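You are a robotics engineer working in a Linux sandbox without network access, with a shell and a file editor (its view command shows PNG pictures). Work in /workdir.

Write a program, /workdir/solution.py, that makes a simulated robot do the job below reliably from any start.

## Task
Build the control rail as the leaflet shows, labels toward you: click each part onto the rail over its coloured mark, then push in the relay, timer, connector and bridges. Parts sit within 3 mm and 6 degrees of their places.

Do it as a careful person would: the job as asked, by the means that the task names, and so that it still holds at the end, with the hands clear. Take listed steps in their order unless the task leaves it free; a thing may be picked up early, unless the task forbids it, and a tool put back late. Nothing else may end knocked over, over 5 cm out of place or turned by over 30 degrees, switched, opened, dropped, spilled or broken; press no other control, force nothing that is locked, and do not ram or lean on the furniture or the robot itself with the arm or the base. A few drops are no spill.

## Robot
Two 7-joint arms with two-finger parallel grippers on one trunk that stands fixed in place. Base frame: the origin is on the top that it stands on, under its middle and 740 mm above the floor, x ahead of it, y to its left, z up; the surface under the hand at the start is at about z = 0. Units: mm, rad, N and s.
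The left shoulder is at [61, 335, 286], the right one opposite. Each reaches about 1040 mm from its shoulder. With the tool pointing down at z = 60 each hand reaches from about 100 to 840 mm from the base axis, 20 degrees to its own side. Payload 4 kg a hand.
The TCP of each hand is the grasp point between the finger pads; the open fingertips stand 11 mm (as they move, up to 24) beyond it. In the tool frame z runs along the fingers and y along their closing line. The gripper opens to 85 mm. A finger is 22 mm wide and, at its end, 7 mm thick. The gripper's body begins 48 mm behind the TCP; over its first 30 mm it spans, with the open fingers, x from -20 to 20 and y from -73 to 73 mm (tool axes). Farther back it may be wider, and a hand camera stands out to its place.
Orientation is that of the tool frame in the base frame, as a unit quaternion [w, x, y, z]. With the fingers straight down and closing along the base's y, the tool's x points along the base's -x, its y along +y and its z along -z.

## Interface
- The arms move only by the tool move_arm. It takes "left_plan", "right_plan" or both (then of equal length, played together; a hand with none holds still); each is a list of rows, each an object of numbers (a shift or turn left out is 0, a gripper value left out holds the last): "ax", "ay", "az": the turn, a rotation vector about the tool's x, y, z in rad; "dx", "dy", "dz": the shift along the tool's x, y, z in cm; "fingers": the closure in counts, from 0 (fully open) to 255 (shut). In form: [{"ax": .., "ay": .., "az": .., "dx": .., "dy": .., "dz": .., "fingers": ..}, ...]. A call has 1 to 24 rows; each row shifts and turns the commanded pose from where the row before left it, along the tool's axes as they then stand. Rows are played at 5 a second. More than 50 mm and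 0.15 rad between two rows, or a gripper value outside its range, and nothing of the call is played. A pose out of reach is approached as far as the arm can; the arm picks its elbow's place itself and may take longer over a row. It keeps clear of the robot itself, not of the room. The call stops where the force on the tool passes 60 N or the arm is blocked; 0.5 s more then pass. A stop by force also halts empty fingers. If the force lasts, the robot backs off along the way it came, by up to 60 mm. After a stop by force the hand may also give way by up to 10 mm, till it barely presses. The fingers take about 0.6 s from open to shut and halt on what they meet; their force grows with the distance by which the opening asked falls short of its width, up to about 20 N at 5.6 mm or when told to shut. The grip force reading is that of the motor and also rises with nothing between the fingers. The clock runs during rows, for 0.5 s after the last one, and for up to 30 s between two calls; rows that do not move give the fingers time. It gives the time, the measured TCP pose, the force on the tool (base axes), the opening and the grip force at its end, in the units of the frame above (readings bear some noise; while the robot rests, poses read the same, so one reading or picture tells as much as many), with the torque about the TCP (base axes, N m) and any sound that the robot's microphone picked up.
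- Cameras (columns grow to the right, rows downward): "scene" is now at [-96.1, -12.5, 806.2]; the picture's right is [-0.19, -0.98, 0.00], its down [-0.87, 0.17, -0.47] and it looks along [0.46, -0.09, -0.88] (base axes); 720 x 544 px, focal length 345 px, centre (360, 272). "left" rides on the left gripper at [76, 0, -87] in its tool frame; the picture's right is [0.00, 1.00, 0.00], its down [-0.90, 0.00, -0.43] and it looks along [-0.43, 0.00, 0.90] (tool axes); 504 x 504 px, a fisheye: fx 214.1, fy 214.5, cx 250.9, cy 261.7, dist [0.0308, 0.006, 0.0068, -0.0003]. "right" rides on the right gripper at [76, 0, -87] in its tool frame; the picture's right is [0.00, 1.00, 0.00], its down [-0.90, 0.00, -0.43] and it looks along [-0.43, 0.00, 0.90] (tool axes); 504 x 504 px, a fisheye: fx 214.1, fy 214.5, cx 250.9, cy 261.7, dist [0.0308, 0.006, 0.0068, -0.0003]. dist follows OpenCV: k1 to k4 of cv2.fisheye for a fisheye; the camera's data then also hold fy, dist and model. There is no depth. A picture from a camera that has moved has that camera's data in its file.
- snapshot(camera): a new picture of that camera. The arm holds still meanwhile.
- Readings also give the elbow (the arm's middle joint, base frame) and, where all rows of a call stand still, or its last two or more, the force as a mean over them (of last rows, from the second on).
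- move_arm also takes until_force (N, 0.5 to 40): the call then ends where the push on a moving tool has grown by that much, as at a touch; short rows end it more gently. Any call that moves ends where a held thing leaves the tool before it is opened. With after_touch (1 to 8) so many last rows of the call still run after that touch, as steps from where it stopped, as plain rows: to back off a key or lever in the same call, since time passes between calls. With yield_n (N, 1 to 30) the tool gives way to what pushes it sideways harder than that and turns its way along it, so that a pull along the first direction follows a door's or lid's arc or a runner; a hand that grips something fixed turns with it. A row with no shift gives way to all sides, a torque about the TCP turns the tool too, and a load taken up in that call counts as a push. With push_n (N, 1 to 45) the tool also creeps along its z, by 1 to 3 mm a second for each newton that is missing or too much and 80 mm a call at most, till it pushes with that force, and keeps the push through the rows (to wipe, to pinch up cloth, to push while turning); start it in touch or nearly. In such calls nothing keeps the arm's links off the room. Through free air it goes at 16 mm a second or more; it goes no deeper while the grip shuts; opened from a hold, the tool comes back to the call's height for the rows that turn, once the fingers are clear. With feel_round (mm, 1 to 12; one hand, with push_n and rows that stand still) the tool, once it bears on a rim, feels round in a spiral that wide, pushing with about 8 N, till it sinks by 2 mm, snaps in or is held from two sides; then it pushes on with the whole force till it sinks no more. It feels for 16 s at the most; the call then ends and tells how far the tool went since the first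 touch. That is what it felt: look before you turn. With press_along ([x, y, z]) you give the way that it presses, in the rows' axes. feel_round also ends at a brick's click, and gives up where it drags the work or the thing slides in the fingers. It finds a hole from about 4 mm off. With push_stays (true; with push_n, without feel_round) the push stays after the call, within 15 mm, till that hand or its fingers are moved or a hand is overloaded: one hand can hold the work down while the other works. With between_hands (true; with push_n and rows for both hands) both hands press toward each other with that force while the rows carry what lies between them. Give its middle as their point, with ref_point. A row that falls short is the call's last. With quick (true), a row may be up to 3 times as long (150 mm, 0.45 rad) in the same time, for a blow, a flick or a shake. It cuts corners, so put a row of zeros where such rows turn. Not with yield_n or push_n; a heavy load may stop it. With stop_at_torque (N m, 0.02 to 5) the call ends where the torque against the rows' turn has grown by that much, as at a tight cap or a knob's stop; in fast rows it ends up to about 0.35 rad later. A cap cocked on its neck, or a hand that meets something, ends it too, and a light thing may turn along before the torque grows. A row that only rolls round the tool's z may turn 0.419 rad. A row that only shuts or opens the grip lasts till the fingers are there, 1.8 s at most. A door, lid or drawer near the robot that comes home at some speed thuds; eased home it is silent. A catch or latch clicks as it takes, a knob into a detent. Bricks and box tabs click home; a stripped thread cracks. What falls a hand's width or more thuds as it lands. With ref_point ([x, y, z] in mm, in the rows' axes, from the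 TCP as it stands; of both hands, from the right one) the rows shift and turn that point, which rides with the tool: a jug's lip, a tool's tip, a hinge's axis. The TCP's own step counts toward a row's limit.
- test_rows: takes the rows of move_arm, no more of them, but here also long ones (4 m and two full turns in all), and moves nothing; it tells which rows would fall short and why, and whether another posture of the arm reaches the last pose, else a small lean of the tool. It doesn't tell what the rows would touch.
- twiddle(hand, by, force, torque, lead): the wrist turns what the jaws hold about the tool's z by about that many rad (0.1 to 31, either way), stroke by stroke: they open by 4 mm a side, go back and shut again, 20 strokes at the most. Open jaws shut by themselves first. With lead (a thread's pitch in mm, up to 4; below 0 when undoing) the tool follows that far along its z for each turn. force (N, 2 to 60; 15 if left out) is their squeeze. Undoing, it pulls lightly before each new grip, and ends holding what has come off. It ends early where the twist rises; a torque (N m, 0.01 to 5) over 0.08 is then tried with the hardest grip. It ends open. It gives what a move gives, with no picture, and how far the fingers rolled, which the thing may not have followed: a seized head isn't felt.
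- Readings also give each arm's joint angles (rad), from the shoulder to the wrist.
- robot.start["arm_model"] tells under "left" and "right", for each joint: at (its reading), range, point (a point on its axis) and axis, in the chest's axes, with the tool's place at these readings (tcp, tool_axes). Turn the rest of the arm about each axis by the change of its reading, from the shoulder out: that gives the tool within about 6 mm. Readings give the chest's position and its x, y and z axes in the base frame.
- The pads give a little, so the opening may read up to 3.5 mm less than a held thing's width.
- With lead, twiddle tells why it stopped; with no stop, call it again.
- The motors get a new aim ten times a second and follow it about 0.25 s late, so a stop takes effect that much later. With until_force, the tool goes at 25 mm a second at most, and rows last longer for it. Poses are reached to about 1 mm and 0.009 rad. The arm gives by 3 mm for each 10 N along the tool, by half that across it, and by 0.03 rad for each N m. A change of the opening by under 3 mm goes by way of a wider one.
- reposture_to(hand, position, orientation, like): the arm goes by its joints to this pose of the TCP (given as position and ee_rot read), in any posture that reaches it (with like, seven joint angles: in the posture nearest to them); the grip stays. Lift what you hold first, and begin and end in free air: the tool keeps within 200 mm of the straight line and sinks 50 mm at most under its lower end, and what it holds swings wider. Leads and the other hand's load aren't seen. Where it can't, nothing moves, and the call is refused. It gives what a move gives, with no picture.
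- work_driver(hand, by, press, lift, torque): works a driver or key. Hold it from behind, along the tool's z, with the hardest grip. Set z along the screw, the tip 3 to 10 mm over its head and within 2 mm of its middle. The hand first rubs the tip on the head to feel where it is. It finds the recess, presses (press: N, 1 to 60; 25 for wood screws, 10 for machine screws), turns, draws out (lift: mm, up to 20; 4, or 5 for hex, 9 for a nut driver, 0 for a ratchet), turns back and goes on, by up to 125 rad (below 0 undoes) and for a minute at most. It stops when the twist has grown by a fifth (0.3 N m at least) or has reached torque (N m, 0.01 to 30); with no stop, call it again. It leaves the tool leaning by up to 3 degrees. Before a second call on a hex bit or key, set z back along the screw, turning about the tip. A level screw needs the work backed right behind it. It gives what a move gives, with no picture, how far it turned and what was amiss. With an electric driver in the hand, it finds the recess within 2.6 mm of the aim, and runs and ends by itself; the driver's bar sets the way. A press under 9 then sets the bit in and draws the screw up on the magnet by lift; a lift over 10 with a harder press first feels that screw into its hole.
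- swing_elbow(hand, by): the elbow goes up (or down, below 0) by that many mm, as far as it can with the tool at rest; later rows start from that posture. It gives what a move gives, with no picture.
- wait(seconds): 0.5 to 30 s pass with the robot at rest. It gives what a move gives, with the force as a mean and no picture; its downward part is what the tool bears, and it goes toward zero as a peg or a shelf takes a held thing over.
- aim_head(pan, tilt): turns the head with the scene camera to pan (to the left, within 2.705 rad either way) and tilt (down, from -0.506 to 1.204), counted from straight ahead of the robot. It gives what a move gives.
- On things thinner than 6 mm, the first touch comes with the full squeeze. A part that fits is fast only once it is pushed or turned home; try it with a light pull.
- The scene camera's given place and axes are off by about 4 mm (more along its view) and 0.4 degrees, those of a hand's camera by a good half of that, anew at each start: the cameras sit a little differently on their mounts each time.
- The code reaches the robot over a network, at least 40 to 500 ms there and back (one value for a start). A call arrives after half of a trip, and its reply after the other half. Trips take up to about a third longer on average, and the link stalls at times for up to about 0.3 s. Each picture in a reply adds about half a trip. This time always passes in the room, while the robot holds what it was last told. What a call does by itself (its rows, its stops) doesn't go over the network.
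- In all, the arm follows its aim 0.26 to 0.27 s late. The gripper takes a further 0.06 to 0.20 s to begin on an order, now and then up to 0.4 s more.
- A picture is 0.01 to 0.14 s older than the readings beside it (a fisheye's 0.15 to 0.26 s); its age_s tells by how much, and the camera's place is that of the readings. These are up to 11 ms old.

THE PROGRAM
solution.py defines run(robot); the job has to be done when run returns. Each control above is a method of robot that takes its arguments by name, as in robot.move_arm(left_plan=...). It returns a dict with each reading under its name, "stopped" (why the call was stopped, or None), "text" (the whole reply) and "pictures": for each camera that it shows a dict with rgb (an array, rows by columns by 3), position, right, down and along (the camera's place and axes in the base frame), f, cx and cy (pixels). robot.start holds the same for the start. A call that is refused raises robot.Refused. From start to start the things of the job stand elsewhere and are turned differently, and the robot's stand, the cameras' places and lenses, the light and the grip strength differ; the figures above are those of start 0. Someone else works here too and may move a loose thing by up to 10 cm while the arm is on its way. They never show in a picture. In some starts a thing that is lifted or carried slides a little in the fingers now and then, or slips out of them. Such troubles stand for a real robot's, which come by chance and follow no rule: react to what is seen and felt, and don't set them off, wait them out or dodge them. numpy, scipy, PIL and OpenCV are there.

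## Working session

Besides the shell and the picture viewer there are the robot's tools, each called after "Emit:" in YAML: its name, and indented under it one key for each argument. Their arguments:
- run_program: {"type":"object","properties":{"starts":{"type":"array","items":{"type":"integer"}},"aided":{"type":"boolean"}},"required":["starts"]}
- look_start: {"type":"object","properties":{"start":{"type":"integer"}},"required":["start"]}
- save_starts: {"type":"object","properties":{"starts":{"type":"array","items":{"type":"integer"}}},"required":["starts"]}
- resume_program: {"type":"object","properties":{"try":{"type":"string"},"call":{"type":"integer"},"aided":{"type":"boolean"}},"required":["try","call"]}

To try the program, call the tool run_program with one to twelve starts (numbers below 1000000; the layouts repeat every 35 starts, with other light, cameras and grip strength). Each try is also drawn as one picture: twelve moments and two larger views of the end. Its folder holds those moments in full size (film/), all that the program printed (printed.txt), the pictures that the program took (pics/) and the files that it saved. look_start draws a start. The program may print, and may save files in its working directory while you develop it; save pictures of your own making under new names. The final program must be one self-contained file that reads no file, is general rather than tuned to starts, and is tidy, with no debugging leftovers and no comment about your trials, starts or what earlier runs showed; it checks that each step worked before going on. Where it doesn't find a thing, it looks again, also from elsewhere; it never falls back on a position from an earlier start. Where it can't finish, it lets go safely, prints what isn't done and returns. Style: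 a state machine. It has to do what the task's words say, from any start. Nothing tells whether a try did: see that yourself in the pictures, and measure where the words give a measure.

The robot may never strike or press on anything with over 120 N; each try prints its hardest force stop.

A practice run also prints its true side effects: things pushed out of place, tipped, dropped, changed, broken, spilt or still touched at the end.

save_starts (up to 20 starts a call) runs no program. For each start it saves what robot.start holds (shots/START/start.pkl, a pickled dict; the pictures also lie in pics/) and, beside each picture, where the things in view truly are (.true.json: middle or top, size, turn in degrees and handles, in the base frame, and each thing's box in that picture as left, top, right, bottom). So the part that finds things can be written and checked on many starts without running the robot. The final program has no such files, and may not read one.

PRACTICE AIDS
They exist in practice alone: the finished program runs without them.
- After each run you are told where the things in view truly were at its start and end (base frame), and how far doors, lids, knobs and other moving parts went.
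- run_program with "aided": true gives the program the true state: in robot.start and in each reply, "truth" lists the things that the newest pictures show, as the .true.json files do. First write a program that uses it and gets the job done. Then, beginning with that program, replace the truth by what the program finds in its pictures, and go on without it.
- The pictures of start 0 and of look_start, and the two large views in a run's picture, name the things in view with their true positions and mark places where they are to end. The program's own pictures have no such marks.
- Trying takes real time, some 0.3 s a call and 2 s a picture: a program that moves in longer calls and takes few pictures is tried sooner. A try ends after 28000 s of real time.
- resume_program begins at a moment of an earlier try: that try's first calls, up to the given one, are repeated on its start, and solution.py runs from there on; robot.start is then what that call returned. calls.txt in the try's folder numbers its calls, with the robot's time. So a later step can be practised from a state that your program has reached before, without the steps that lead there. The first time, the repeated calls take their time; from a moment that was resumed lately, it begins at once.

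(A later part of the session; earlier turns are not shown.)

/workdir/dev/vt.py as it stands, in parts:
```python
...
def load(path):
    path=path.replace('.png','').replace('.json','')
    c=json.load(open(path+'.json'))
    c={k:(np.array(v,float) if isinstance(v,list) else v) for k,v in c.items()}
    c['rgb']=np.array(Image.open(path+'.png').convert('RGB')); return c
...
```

View /workdir/v/a.png

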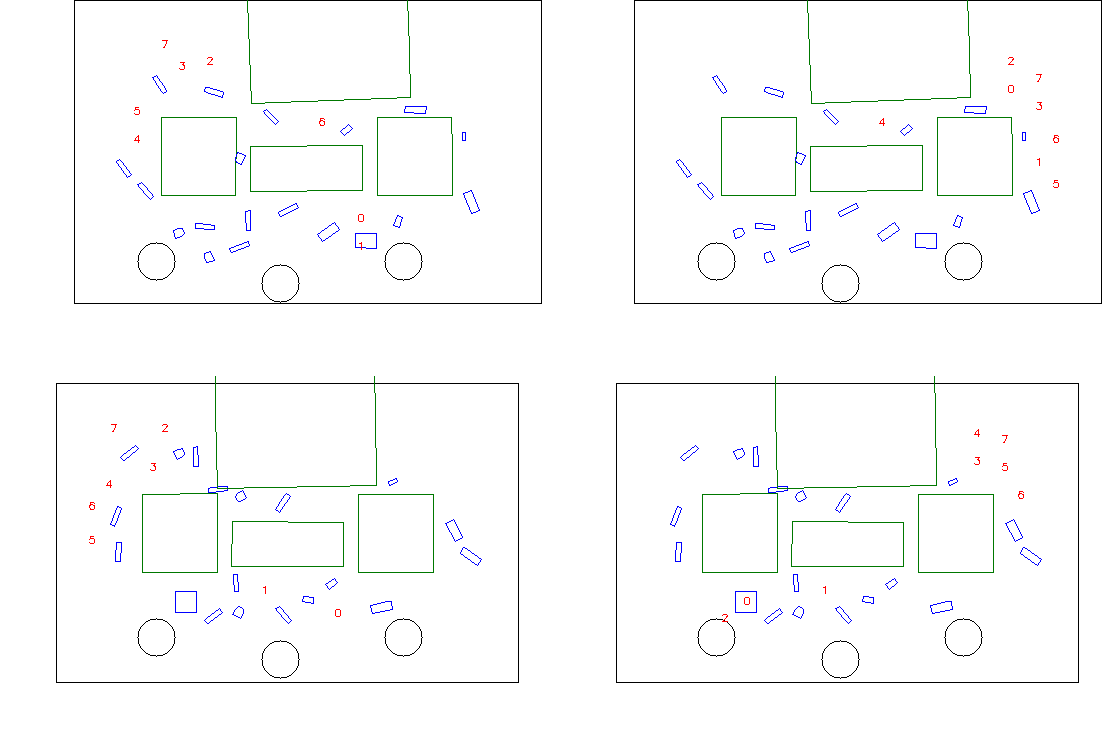

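```bash
cd /workdir; grep -n -E "PICK|SETBACK" runs/012_start6/log.txt | sed 's/  */ /g' | cut -c1-150 | sed -n '10,16p'; dev/L 012_start6 372 388 130 | grep -v "^ view"; python - <<'E'
import pickle,glob
last=None
for f in sorted(glob.glob('/workdir/runs/012_start6/v*.pkl'))[52:72]:
    c=pickle.load(open(f,'rb')); t=[(t['centre'],t['tilt'],t['yaw']) for t in c['truth'] if 'teal' in t['name']]
    p=[(x['pose'][:3,3].round().tolist(),x['pose'][:3,2].round(1).tolist(),round(x['support'],2),round(x['score'])) for x in c['job']['loose'] if 'teal' in x['kind']]
    print(f[-7:-4],c['call'],c['state'],c['arm'],c['tool'][:3,3].round(),t,p)
E
```

```text
435:SETBACK the teal socket has slipped from the grip
463: PICK [43. 66. 11.] up 90 right set_down tip [ 0.2 -0.1 15. ] w 26 33 lean 15 cost 12.7 seen 0.63 312
472:SETBACK the fingers closed to 22 mm on the teal socket
502:SETBACK the teal socket is not where it was
528:SETBACK the teal socket is not where it was
553:SETBACK the teal socket is not where it was
578:SETBACK the teal socket is not where it was
 372 546s repo r [ 43.2 72.5 112. ] F [-0.2 -0.5 0.1] g 85.3 0.2 
 373 547s r 1x[0.0 0.0 0.0] [ 44.1 72.2 112.4] F [ 0.1 -0.9 0.6] g 85.3 0.1 
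grasp teal socket cpu 33
 PICK [43. 66. 11.] up 90 right set_down tip [ 0.2 -0.1 15. ] w 26 33 lean 15 cost 12.7 seen 0.63 312
 375 550s r 2x[15.3 -0.8 56.0] f156 {'uf': 8} [42.7 72. 57.6] F [-0.1 0.8 0.1] g 33.5 0.0 
 376 550s r 1x[0.8 0.5 2.3] [42.9 73.2 55.5] F [ 0. -0.3 -0.1] g 33.5 0.0 
 377 551s r 1x[-0.3 0.2 0.7] [43.7 72. 54.6] F [0.2 0.4 0.3] g 33.5 0.1 
 378 552s r 3x[2.5 -0.1 8.5] {'uf': 6} [43.2 72.5 44.9] F [-0.3 0.2 0. ] g 33.5 0.0 
 379 554s r 3x[1.9 0.1 7.7] {'uf': 6} [44.3 72.9 36.4] F [ 1.3 -0.4 -0.2] g 33.5 0.0 
 380 554s r 1x[0.3 -1.0 2.5] [43.7 71.7 35.2] F [-0.6 -0.6 -1.5] g 33.5 0.1 
 381 555s r 1x[0.7 -0.2 0.8] [42.8 72.4 33.8] F [-0.6 0.1 0.1] g 33.5 0.1 
 382 556s r 1x[0.0 0.0 0.0] f255 [42.7 72.4 33.9] F [-0.2 0.4 0.2] g 21.9 23.6 
SETBACK the fingers closed to 22 mm on the teal socket
recover teal socket cpu 33
 383 558s r 1x[0.0 0.0 0.0] f153 [42.7 72.4 33.8] F [-0.1 -0.5 -0.4] g 33.8 0.1 
 384 559s r 4x[-5.7 0.0 -21.2] [42.6 72.6 54.8] F [ 0.7 0. -0.1] g 33.8 0.0 
 385 561s r 5x[-18.0 0.0 -67.3] [ 42.1 73. 126.5] F [-0.2 -0.5 0.1] g 33.8 0.1 
search teal socket cpu 33
 386 562s r 1x[0.0 0.0 0.0] f0 [ 42.1 73. 126.3] F [ 0.6 0. -0.4] g 85.3 0.0 
 387 564s repo r [191.2 -54.4 169.8] F [-0.4 -0.6 -0.1] g 85.3 0.0 
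 388 565s r 1x[0.0 0.0 0.0] [191.1 -53.9 169.9] F [-0.4 0.3 0. ] g 85.3 0.0 
053 363 search right [ 114. -118.  170.] [([43.0, 67.0, 11.0], 90, -170.0)] []
054 366 search right [ 177. -112.  170.] [([43.0, 67.0, 11.0], 90, -170.0)] []
055 369 search right [ 236. -175.  170.] [([43.0, 67.0, 11.0], 90, -170.0)] []
056 374 approach right [ 44.  72. 112.] [([43.0, 67.0, 11.0], 90, -170.0)] [([30.0, 64.0, 11.0], [1.0, 0.2, 0.0], 0.63, 235)]
057 389 search right [191. -54. 170.] [([41.0, 67.0, 11.0], 90, 10.0)] [([30.0, 64.0, 11.0], [1.0, 0.2, 0.0], 0.63, 312)]
058 392 search right [139. -66. 170.] [([41.0, 67.0, 11.0], 90, 10.0)] [([30.0, 64.0, 11.0], [1.0, 0.2, 0.0], 0.63, 312)]
059 397 search left [124.  88. 170.] [([41.0, 67.0, 11.0], 90, 10.0)] [([30.0, 64.0, 11.0], [1.0, 0.2, 0.0], 0.63, 312)]
060 400 search left [ 62.  91. 170.] [([41.0, 67.0, 11.0], 90, 10.0)] [([30.0, 64.0, 11.0], [1.0, 0.2, 0.0], 0.63, 312)]
061 403 search left [214. 120. 170.] [([41.0, 67.0, 11.0], 90, 10.0)] [([30.0, 64.0, 11.0], [1.0, 0.2, 0.0], 0.63, 312)]
062 407 approach right [ 41.  76. 112.] [([41.0, 67.0, 11.0], 90, 10.0)] [([28.0, 64.0, 11.0], [1.0, 0.2, 0.0], 0.67, 392)]
063 411 search right [139. -66. 170.] [([41.0, 67.0, 11.0], 90, 10.0)] []
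064 414 search right [190. -54. 170.] [([41.0, 67.0, 11.0], 90, 10.0)] []
065 418 search left [215. 121. 170.] [([41.0, 67.0, 11.0], 90, 10.0)] []
066 421 search left [ 62.  90. 170.] [([41.0, 67.0, 11.0], 90, 10.0)] []
067 424 search left [124.  89. 170.] [([41.0, 67.0, 11.0], 90, 10.0)] []
068 428 approach right [ 46.  78. 110.] [([41.0, 67.0, 11.0], 90, 10.0)] [([28.0, 64.0, 11.0], [1.0, 0.2, 0.0], 0.64, 364)]
069 431 search right [191. -54. 170.] [([41.0, 67.0, 11.0], 90, 10.0)] []
070 434 search right [139. -66. 170.] [([41.0, 67.0, 11.0], 90, 10.0)] []
071 438 search left [124.  89. 170.] [([41.0, 67.0, 11.0], 90, 10.0)] []
072 441 search left [ 63.  91. 170.] [([41.0, 67.0, 11.0], 90, 10.0)] []
```

```bash
cd /workdir; ls; wc -l src/*; cp -r src bak_src_$(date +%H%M); cat dev/mk.sh; cat src/k_job.py
```

```text
bak
data
dev
pics
runs
shots
solution.py
src
start0
tab.py
v
   218 src/a_geometry.py
   132 src/b_parts.py
    50 src/c_gripper.py
   131 src/d_view.py
   147 src/e_search.py
   119 src/f_room.py
   267 src/g_bench.py
   351 src/h_motion.py
   250 src/i_plan.py
   102 src/j_look.py
   407 src/k_job.py
  2174 total
#!/bin/bash
# mk.sh [dev|final] [resume file]
cd /workdir
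if [ "$1" = final ]; then cat src/[a-y]_*.py > solution.py; else cat src/[a-y]_*.py dev/shim.py $EXTRA > solution.py; fi
if [ -n "$2" ]; then sed -i "s#^RESUME=None#RESUME='$2'#" solution.py; fi
python -c "import ast;ast.parse(open('/workdir/solution.py').read())" && python -m pyflakes solution.py 2>/dev/null


# ---------------------------------------------------------------------------- the state machine

HAND_ROOM = Shape([box(44, 96, -SEAT, 60)], step=0)    # what has to be free round a part's place
RAIL_TRIES = [(0, 0), (1.2, 0), (0, 1.5), (0, -1.5)]    # aims along and across the rail, for a part that sticks
PLUG_TRIES = [(0, 0), (1.5, 0), (-1.5, 0), (0, 1.4), (0, -1.4), (3, 0), (-3, 0)]


def squared(R, k):
    """The turn R, with that one of its axes which is nearest to the frame's axis k laid along it."""
    axis = R[:, abs(R[k]).argmax()]
    return Rotation.align_vectors([np.eye(3)[k] * np.sign(axis[k])], [axis])[0].as_matrix() @ R


def squeezed(part):
    """A part in the tool frame, once the pads have centred and squared it."""
    return Part(part.kind, pose(part.middle * (1, 0, 1), squared(part.pose[:3, :3], 1)) @ pose(-part.shape.middle))


def settled(part):
    """A part as it comes to rest on the table."""
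    return Part(part.kind, pose(part.middle * (1, 1, 0)) @ resting(part.kind, squared(part.pose[:3, :3], 2)))


def slip(a, b):
    """How far two poses of a held part differ across the hand camera's line of sight."""
    faces = a.shape.middle + np.r_[np.eye(3), -np.eye(3)] * a.shape.size / 2
    return abs((placed(a.pose, faces) - placed(b.pose, faces)) @ unit(np.cross((0, 1, 0), a.middle - CAMERA))).max()


class Job:
    """Each state is a method that returns the next one. A Setback leads to the state recover."""

    def __init__(self, robot):
        self.rig = Rig(robot)
        self.bench = self.lookout = self.planner = None
        self.rough_trays, self.views = [], []
        self.pick = self.arm = None     # the plan in progress and the arm at work
        self.lost_at = None             # where the bench is not as it was known
        self.plans = self.setbacks = self.searches = 0    # within the present step

    def run(self):
        state = self.find_room
        while state:
            try:
                state = state()
            except Setback as setback:
                print(f'Setback: {setback}.')
                state = self.recover

    @property
    def step(self):
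        return min(set(range(len(KIT) + 1)) - {part.step for part in self.bench.fitted})

    @property
    def goal(self):
        """The pose that the present step's part is to have."""
        board, fitted, step = self.bench.board.pose, self.bench.fitted, self.step
        if step >= len(ON_RAIL):
            _, hosts, seat = PLUGS[step - len(ON_RAIL)]
            return board @ pose(np.mean([local(board, fitted[i].pose[:3, 3]) for i in hosts], 0) + seat)
        place = MARKS[step]
        if step:
            flush = local(board, fitted[-1].pose[:3, 3])[0] + (WIDTHS[step - 1] + WIDTHS[step]) / 2
            bridged = any(hosts == (step - 1, step) for _, hosts, _ in PLUGS)
            place = max(flush, place - 1.2) if bridged else max(flush + .1, place)
        return board @ pose((place, 0, SEAT))

    def check_load(self, arm):
        if abs(arm.gap - arm.width) > 3:
            raise Setback(f'the {arm.load.kind.name} has slipped from the grip')

    def check_grip(self, arm, view):
        """Makes sure that a held part sits in the hand as it should, and has not slid since it was first seen there."""
        self.check_load(arm)
        seen, first = self.lookout.find_load(arm, view), arm.seen
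        leeway = (2.1 if first else 3.2) * (1 + self.setbacks / 5)
        if slip(seen, first or arm.load) > leeway or first and seen.support * leeway < first.support:
            raise Setback(f'the {seen.kind.name} has slid in the hand')
        arm.seen = first or seen

    def check_board(self, view, held=()):
        if not self.bench.follow_board([view], held):
            self.lost_at = self.bench.board.middle
            raise Setback('the board is not where it was')

    # ----- getting to know the bench

    def find_room(self):
        for aim in (None, (0, 1.1), (.35, 1.), (-.35, 1.2)):
            if aim:
                self.rig.call('aim_head', pan=aim[0], tilt=aim[1])
            view = View((self.rig.robot.snapshot(camera='scene') if aim else self.rig.robot.start)['pictures']['scene'])
            board = find_board(view)
            if board is not None:
                board, _ = fit(BOARD, board, [view])
                table = find_table(view, board)
                self.bench = Bench(table, Thing(BOARD, board), [], find_leaflet(view, board, table))
                self.rough_trays, self.rig.room = find_trays(view, board), self.bench.tall
                self.lookout, self.planner = Lookout(self.rig, self.bench), Planner(self.rig, self.bench)
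                return self.calibrate
        print('The board was not found.')
        return self.let_go

    def calibrate(self):
        for arm in self.rig.arms:
            views = next(filter(None, (self.lookout.calibrate(arm, twist) for twist in (0, 20, -20, 40))), None)
            if not views:
                print(f'The {arm.name} camera could not be matched with the board.')
                return self.let_go
            self.views += views
        return self.survey

    def survey(self):
        bench = self.bench
        views, self.views = self.views + self.lookout.scan(bench.board.middle, 600, 195.), []
        bench.trays = fit_trays(self.rough_trays, views)
        bench.find_parts([bench.balance(view) for view in views],
                         [(bench.spots, VIVID, False), (bench.spots, KINDS, False), (bench.pockets, KINDS, False),
                          (bench.faint_spots, KINDS, False)])
        return self.plan

    def search(self):
        """Looks for the step's part: where it was lost, where something like it was seen, then everywhere."""
        bench, kind = self.bench, KIT[self.step]
        leads = [lead for lead in bench.leads if lead.kind is kind]
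        if self.lost_at is not None:
            views, self.lost_at = self.lookout.scan(self.lost_at, 170, 170., 3), None
        elif leads:
            lead = max(leads, key=lambda part: part.score)
            bench.leads.remove(lead)
            views = self.lookout.scan(lead.middle, 45, 125., 3)
        elif self.searches < 3:
            self.searches += 1
            views = self.lookout.scan(bench.board.middle, 750, 215. - 25 * self.searches, shift=27. * self.searches)
        else:
            print(f'The {kind.name} was not found.')
            return self.let_go
        bench.review(views)
        bench.find_parts(views, [(bench.spots, KINDS, False), (bench.spots, [kind], True), (bench.pockets, [kind], False),
                                 (bench.faint_spots, [kind], False), (bench.tops, [kind], False)])
        return self.plan

    # ----- fetching a part

    def plan(self):
        """Chooses the next pick: of a part that lies on the step's place, of the step's part, or of one that hems it in."""
        self.plans += 1
        if self.step == len(KIT) or self.plans > 30:
            return self.let_go
        kind, goal, loose = KIT[self.step], self.goal, self.bench.loose
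        parts = [part for part in loose if part.kind is kind]
        if not parts:
            return self.search
        in_the_way = [part for part in loose if Thing(HAND_ROOM, goal).distance(part.corners).min() < 0]
        crowd = [other for other in loose if any(0 < length(other.middle - part.middle) < 90 for part in parts)]
        picks = (self.planner.pick(some, goal, some is not parts) for some in (in_the_way, parts, crowd))
        self.pick = next(filter(None, picks), None)
        if not self.pick:
            self.lost_at = parts[self.setbacks % len(parts)].middle
            raise Setback(f'there is no way to pick up the {kind.name}')
        self.arm = self.pick.arm
        return self.approach

    def approach(self):
        """Goes over the part and makes sure that it is still there."""
        arm, part, reach = self.arm, self.pick.part, self.pick.reach
        self.planner.failed.append((arm, reach.tool))
        if arm.gap < 80:
            self.rig.grip(arm, 85)
        self.rig.travel(arm, reach.hover, reach.joints)
        self.rig.rest(arm)
        before = part.corners
        if not self.bench.confirm(part, [self.lookout.look(arm)]):
            self.bench.loose.remove(part)
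            self.lost_at = part.middle
            raise Setback(f'the {part.kind.name} is not where it was')
        if length(part.corners - before).max() > 5:
            self.planner.failed.pop()
            return self.plan
        return self.grasp

    def grasp(self):
        rig, arm, part, grip = self.rig, self.arm, self.pick.part, self.pick.grip
        T = part.pose @ grip.tool
        way = way_out(T)
        tips = placed(T, [(x, 0, tip_reach(grip.opening)) for x in (-11, 11)])
        clear = pose(way * ((part.corners @ way).max() - (tips @ way).min() + 7)) @ T
        self.lost_at = part.middle
        rig.glide(arm, clear, gap=grip.opening, until_force=8)
        rig.settle(arm, clear, 1.5)
        rig.creep(arm, pose(way * 3) @ T, 16, step=3, until_force=6)
        rig.glide(arm, T)
        rig.settle(arm, T, .9)
        rig.grip(arm, 0)
        if not grip.width - 4 < arm.gap < grip.span + 3:
            raise Setback(f'the fingers closed to {arm.gap:.0f} mm on the {part.kind.name}')
        self.bench.loose.remove(part)
        arm.load, arm.width, arm.seen = squeezed(Part(part.kind, inv(arm.tool) @ part.pose)), arm.gap, None
        self.lost_at = None
        if self.pick.purpose != 'set_down':
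            self.check_grip(arm, self.lookout.look(arm))
        rig.withdraw(arm)
        self.check_load(arm)
        self.planner.failed.pop()
        return getattr(self, self.pick.purpose)

    def set_down(self):
        """Stands the held part on a free spot, from where it can be picked up better."""
        rig, arm = self.rig, self.arm
        reach = self.planner.setting_down(arm, arm.load, arm.width, self.goal)
        if not reach:
            raise Setback(f'there is no way to set the {arm.load.kind.name} down')
        self.planner.failed.append((arm, reach.tool))
        rig.travel(arm, reach.hover, reach.joints)
        self.check_load(arm)
        if not rig.shift(arm, *offset(arm.tool, raised(reach.tool, 13)), until_force=5)['stopped']:
            rig.shift(arm, -24 * UP, step=1.2, until_force=2.5)
        self.check_load(arm)
        if (arm.tool - reach.tool)[2, 3] > 20:
            self.lost_at = reach.tool[:3, 3]
            raise Setback(f'something is in the way of the {arm.load.kind.name}')
        self.planner.failed.pop()
        self.bench.loose.append(settled(arm.held))
        rig.grip(arm, arm.width + 12)
        arm.load = None
        rig.withdraw(arm)
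        return self.plan if self.lost_at is None else self.search

    def hand_over(self):
        """Passes a bridge to the other hand, which takes it by its flat faces."""
        rig, giver, taker = self.rig, self.arm, self.rig.other(self.arm)
        meeting = self.planner.meeting(giver, giver.load, giver.width)
        if not meeting:
            raise Setback('there is no place to hand the bridge over')
        offer, take = meeting
        self.planner.failed.append((giver, offer.tool))
        rig.travel(giver, offer.tool, offer.joints)
        rig.grip(taker, 26)
        rig.travel(taker, take.hover, take.joints, beside=True)
        self.check_grip(giver, self.lookout.look(giver))
        T = giver.tool @ inv(offer.tool) @ take.tool
        rig.glide(taker, T @ pose((0, 0, -18)), until_force=6)
        rig.creep(taker, T @ pose((0, 0, -2)), 9, step=3, until_force=4)
        rig.glide(taker, T)
        rig.settle(taker, T, .8)
        rig.grip(taker, 0)
        if not 6 < taker.gap < 11:
            raise Setback('the other hand missed the bridge')
        load = squeezed(Part(giver.load.kind, inv(taker.tool) @ giver.held.pose))
        rig.grip(giver, giver.width + 16)
        giver.load, taker.load, taker.width, taker.seen, self.arm = None, load, taker.gap, None, taker
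        rig.glide(giver, giver.tool @ pose((0, 0, -25)), step=8)
        rig.glide(giver, giver.tool @ pose((0, 0, -70)))
        self.check_grip(taker, self.lookout.look(taker))
        taker.load = Part(load.kind, pose((taker.seen.middle - load.middle) * (1, 0, 1)) @ load.pose)
        self.planner.failed.pop()
        return self.carry

    # ----- fitting a part

    def sight(self):
        """Looks at the held part and the board. Gives the tool pose that seats the part."""
        arm = self.arm
        view = self.lookout.look(arm)
        self.check_grip(arm, view)
        self.check_board(view, [arm.held])
        return min((self.goal @ twin @ inv(arm.load.pose) for twin in arm.load.kind.twins),
                   key=lambda T: angle_of(inv(arm.tool) @ T))

    def carry(self):
        """Takes the held part over its place."""
        arm = self.arm
        reach = self.planner.mounting(arm, arm.load, arm.width, self.goal)
        if not reach:
            raise Setback(f'the {arm.load.kind.name} cannot be fitted with this grip')
        self.planner.failed.append((arm, reach.tool))
        self.rig.travel(arm, reach.hover, reach.joints)
        self.rig.rest(arm)
        self.check_load(arm)
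        self.planner.failed.pop()
        T = self.sight()
        if length((T - reach.tool)[:3, 3]) > 4 or angle_of(inv(T) @ reach.tool) > 4:
            raise Setback('the board has moved')
        self.rig.creep(arm, self.lead_in(4, 18) @ T, 26, until_force=6)
        self.rig.rest(arm)
        return self.insert

    def lead_in(self, gap, height):
        """The shift from a part's place to above it; on the rail, with a gap to its neighbour."""
        return pose(self.bench.board.pose[:3, 0] * gap * (self.step < len(ON_RAIL)) + UP * height)

    def insert(self):
        """Presses the part home; where it sticks, tries again a little to the side."""
        arm, T = self.arm, self.sight()
        for x, y in RAIL_TRIES if self.step < len(ON_RAIL) else PLUG_TRIES:
            aim = pose(self.bench.board.pose[:3, :2] @ (x, y)) @ T
            self.rig.glide(arm, self.lead_in(1.2, 14) @ aim)
            if self.press(aim):
                return self.release
            self.rig.shift(arm, UP * (14 - (arm.tool - T)[2, 3]), step=5, rest=1)
            self.check_grip(arm, self.lookout.look(arm))
        raise Setback(f'the {arm.load.kind.name} does not go in')

    def press(self, T):
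        """Lowers the tool onto T in small steps and gives way to what pushes it aside. Tells whether the part is home."""
        rig, arm = self.rig, self.arm
        rig.shift(arm, np.zeros(3), rest=3)
        free, snaps, force = arm.read('force'), rig.snaps, np.zeros(3)
        for _ in range(30):
            move, turn = offset(arm.tool, T)
            error, drag, touching = length(move[:2]), length(force[:2]), force[2] > 2
            if drag > 3:
                aside = force * (1 - 1.5 / drag) / STIFFNESS
            else:
                aside = move * min(.7, .9 / error) if error > .6 and drag < 1.8 and not touching else np.zeros(3)
            rig.shift(arm, (*aside[:2], -2), turn * (0 if touching else .6), rest=2)
            self.check_load(arm)
            force, height = arm.read('force') - free, (arm.tool - T)[2, 3]
            if rig.snaps > snaps or force[2] > (20 if height < 5 else 13) or height < -6:
                break
        rig.shift(arm, force / STIFFNESS * (.6, .6, .9))
        if rig.snaps > snaps or arm.load.kind in BRIDGES and height < 4:
            return True
        rig.shift(arm, 3 * UP, rest=3)
        if (arm.read('force') - free)[2] < -4 and (arm.tool - T)[2, 3] < 1.5:
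            rig.shift(arm, -3 * UP)
            return True
        return False

    def release(self):
        arm, goal = self.arm, self.goal
        along = local(goal, arm.held.pose[:3, 3])[0] if self.step < len(ON_RAIL) else 0
        part = Part(arm.load.kind, goal @ pose((along, 0, 0)))
        self.rig.grip(arm, arm.width + 6)
        part.step, arm.load = self.step, None
        self.bench.fitted.append(part)
        self.rig.withdraw(arm)
        self.rig.grip(arm, 85)
        return self.verify

    def verify(self):
        """Measures where the part sits, and makes sure that the bridges, which do not click, are in their holes."""
        bench, part = self.bench, self.bench.fitted[-1]
        view = self.lookout.look(self.arm)
        self.check_board(view)
        along = np.array([[*bench.board.pose[:3, 0], 0, 0, 0]])
        T, support = fit(part.shape, part.pose, [view], bench.fitted[:-1], along, (3, 2))
        if support > .35:
            part.pose = T
        for bridge in [other for other in bench.fitted if other.kind in BRIDGES]:
            if colour_match(bridge.kind, bridge.pose, [view]) < -.1 or bridge is part and support < .25:
                bench.fitted.remove(bridge)
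                self.lost_at = bridge.middle
                raise Setback(f'the {bridge.kind.name} is not in its holes')
        self.plans = self.setbacks = self.searches = 0
        self.planner.failed = []
        return self.plan

    # ----- setbacks and the end

    def recover(self):
        """Frees the hands. A part that is still held is set down, to be gripped anew."""
        rig = self.rig
        self.setbacks += 1
        if self.bench is None or self.setbacks > 14:
            return self.let_go
        for arm in rig.arms:
            if arm.load:
                rig.grip(arm, 0)
                arm.width = arm.gap
                if arm.gap < 1.5:
                    self.lost_at, arm.load = arm.tool[:3, 3], None
            if not arm.load and arm.read('grip_force') > 5:
                rig.grip(arm, arm.gap + 12)
        for arm in rig.arms:
            if not arm.load and length((arm.tool - rig.other(arm).tool)[:3, 3]) < 90:
                rig.shift(arm, -70 * arm.tool[:3, 2], step=12)
            rig.withdraw(arm)
        self.arm = next((arm for arm in rig.arms if arm.load), None)
        return self.set_down if self.arm else self.plan if self.lost_at is None else self.search

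    def let_go(self):
        """Lowers what is still held onto whatever is below it, and lifts the hands clear."""
        for arm in self.rig.arms:
            with contextlib.suppress(Setback):
                if arm.load:
                    self.rig.shift(arm, -UP * (arm.held.corners[:, 2].min() + 10), step=3, until_force=3)
                if arm.load or arm.read('grip_force') > 5:
                    self.rig.grip(arm, arm.gap + 12)
                    arm.load = None
                self.rig.withdraw(arm)
                if arm.tool[2, 3] < 150:
                    self.rig.shift(arm, 50 * UP)
        return self.report

    def report(self):
        fitted = self.bench.fitted if self.bench else []
        faults = [f'the {kind.name} is not fitted' for step, kind in enumerate(KIT) if all(p.step != step for p in fitted)]
        faults += [f'the {part.kind.name} is off its mark' for part, mark in zip(fitted, MARKS)
                   if abs(local(self.bench.board.pose, part.pose[:3, 3])[0] - mark) > 3]
        print('Not done: ' + '; '.join(faults) + '.' if faults else 'The control rail is built.')


def run(robot):
    Job(robot).run()
```

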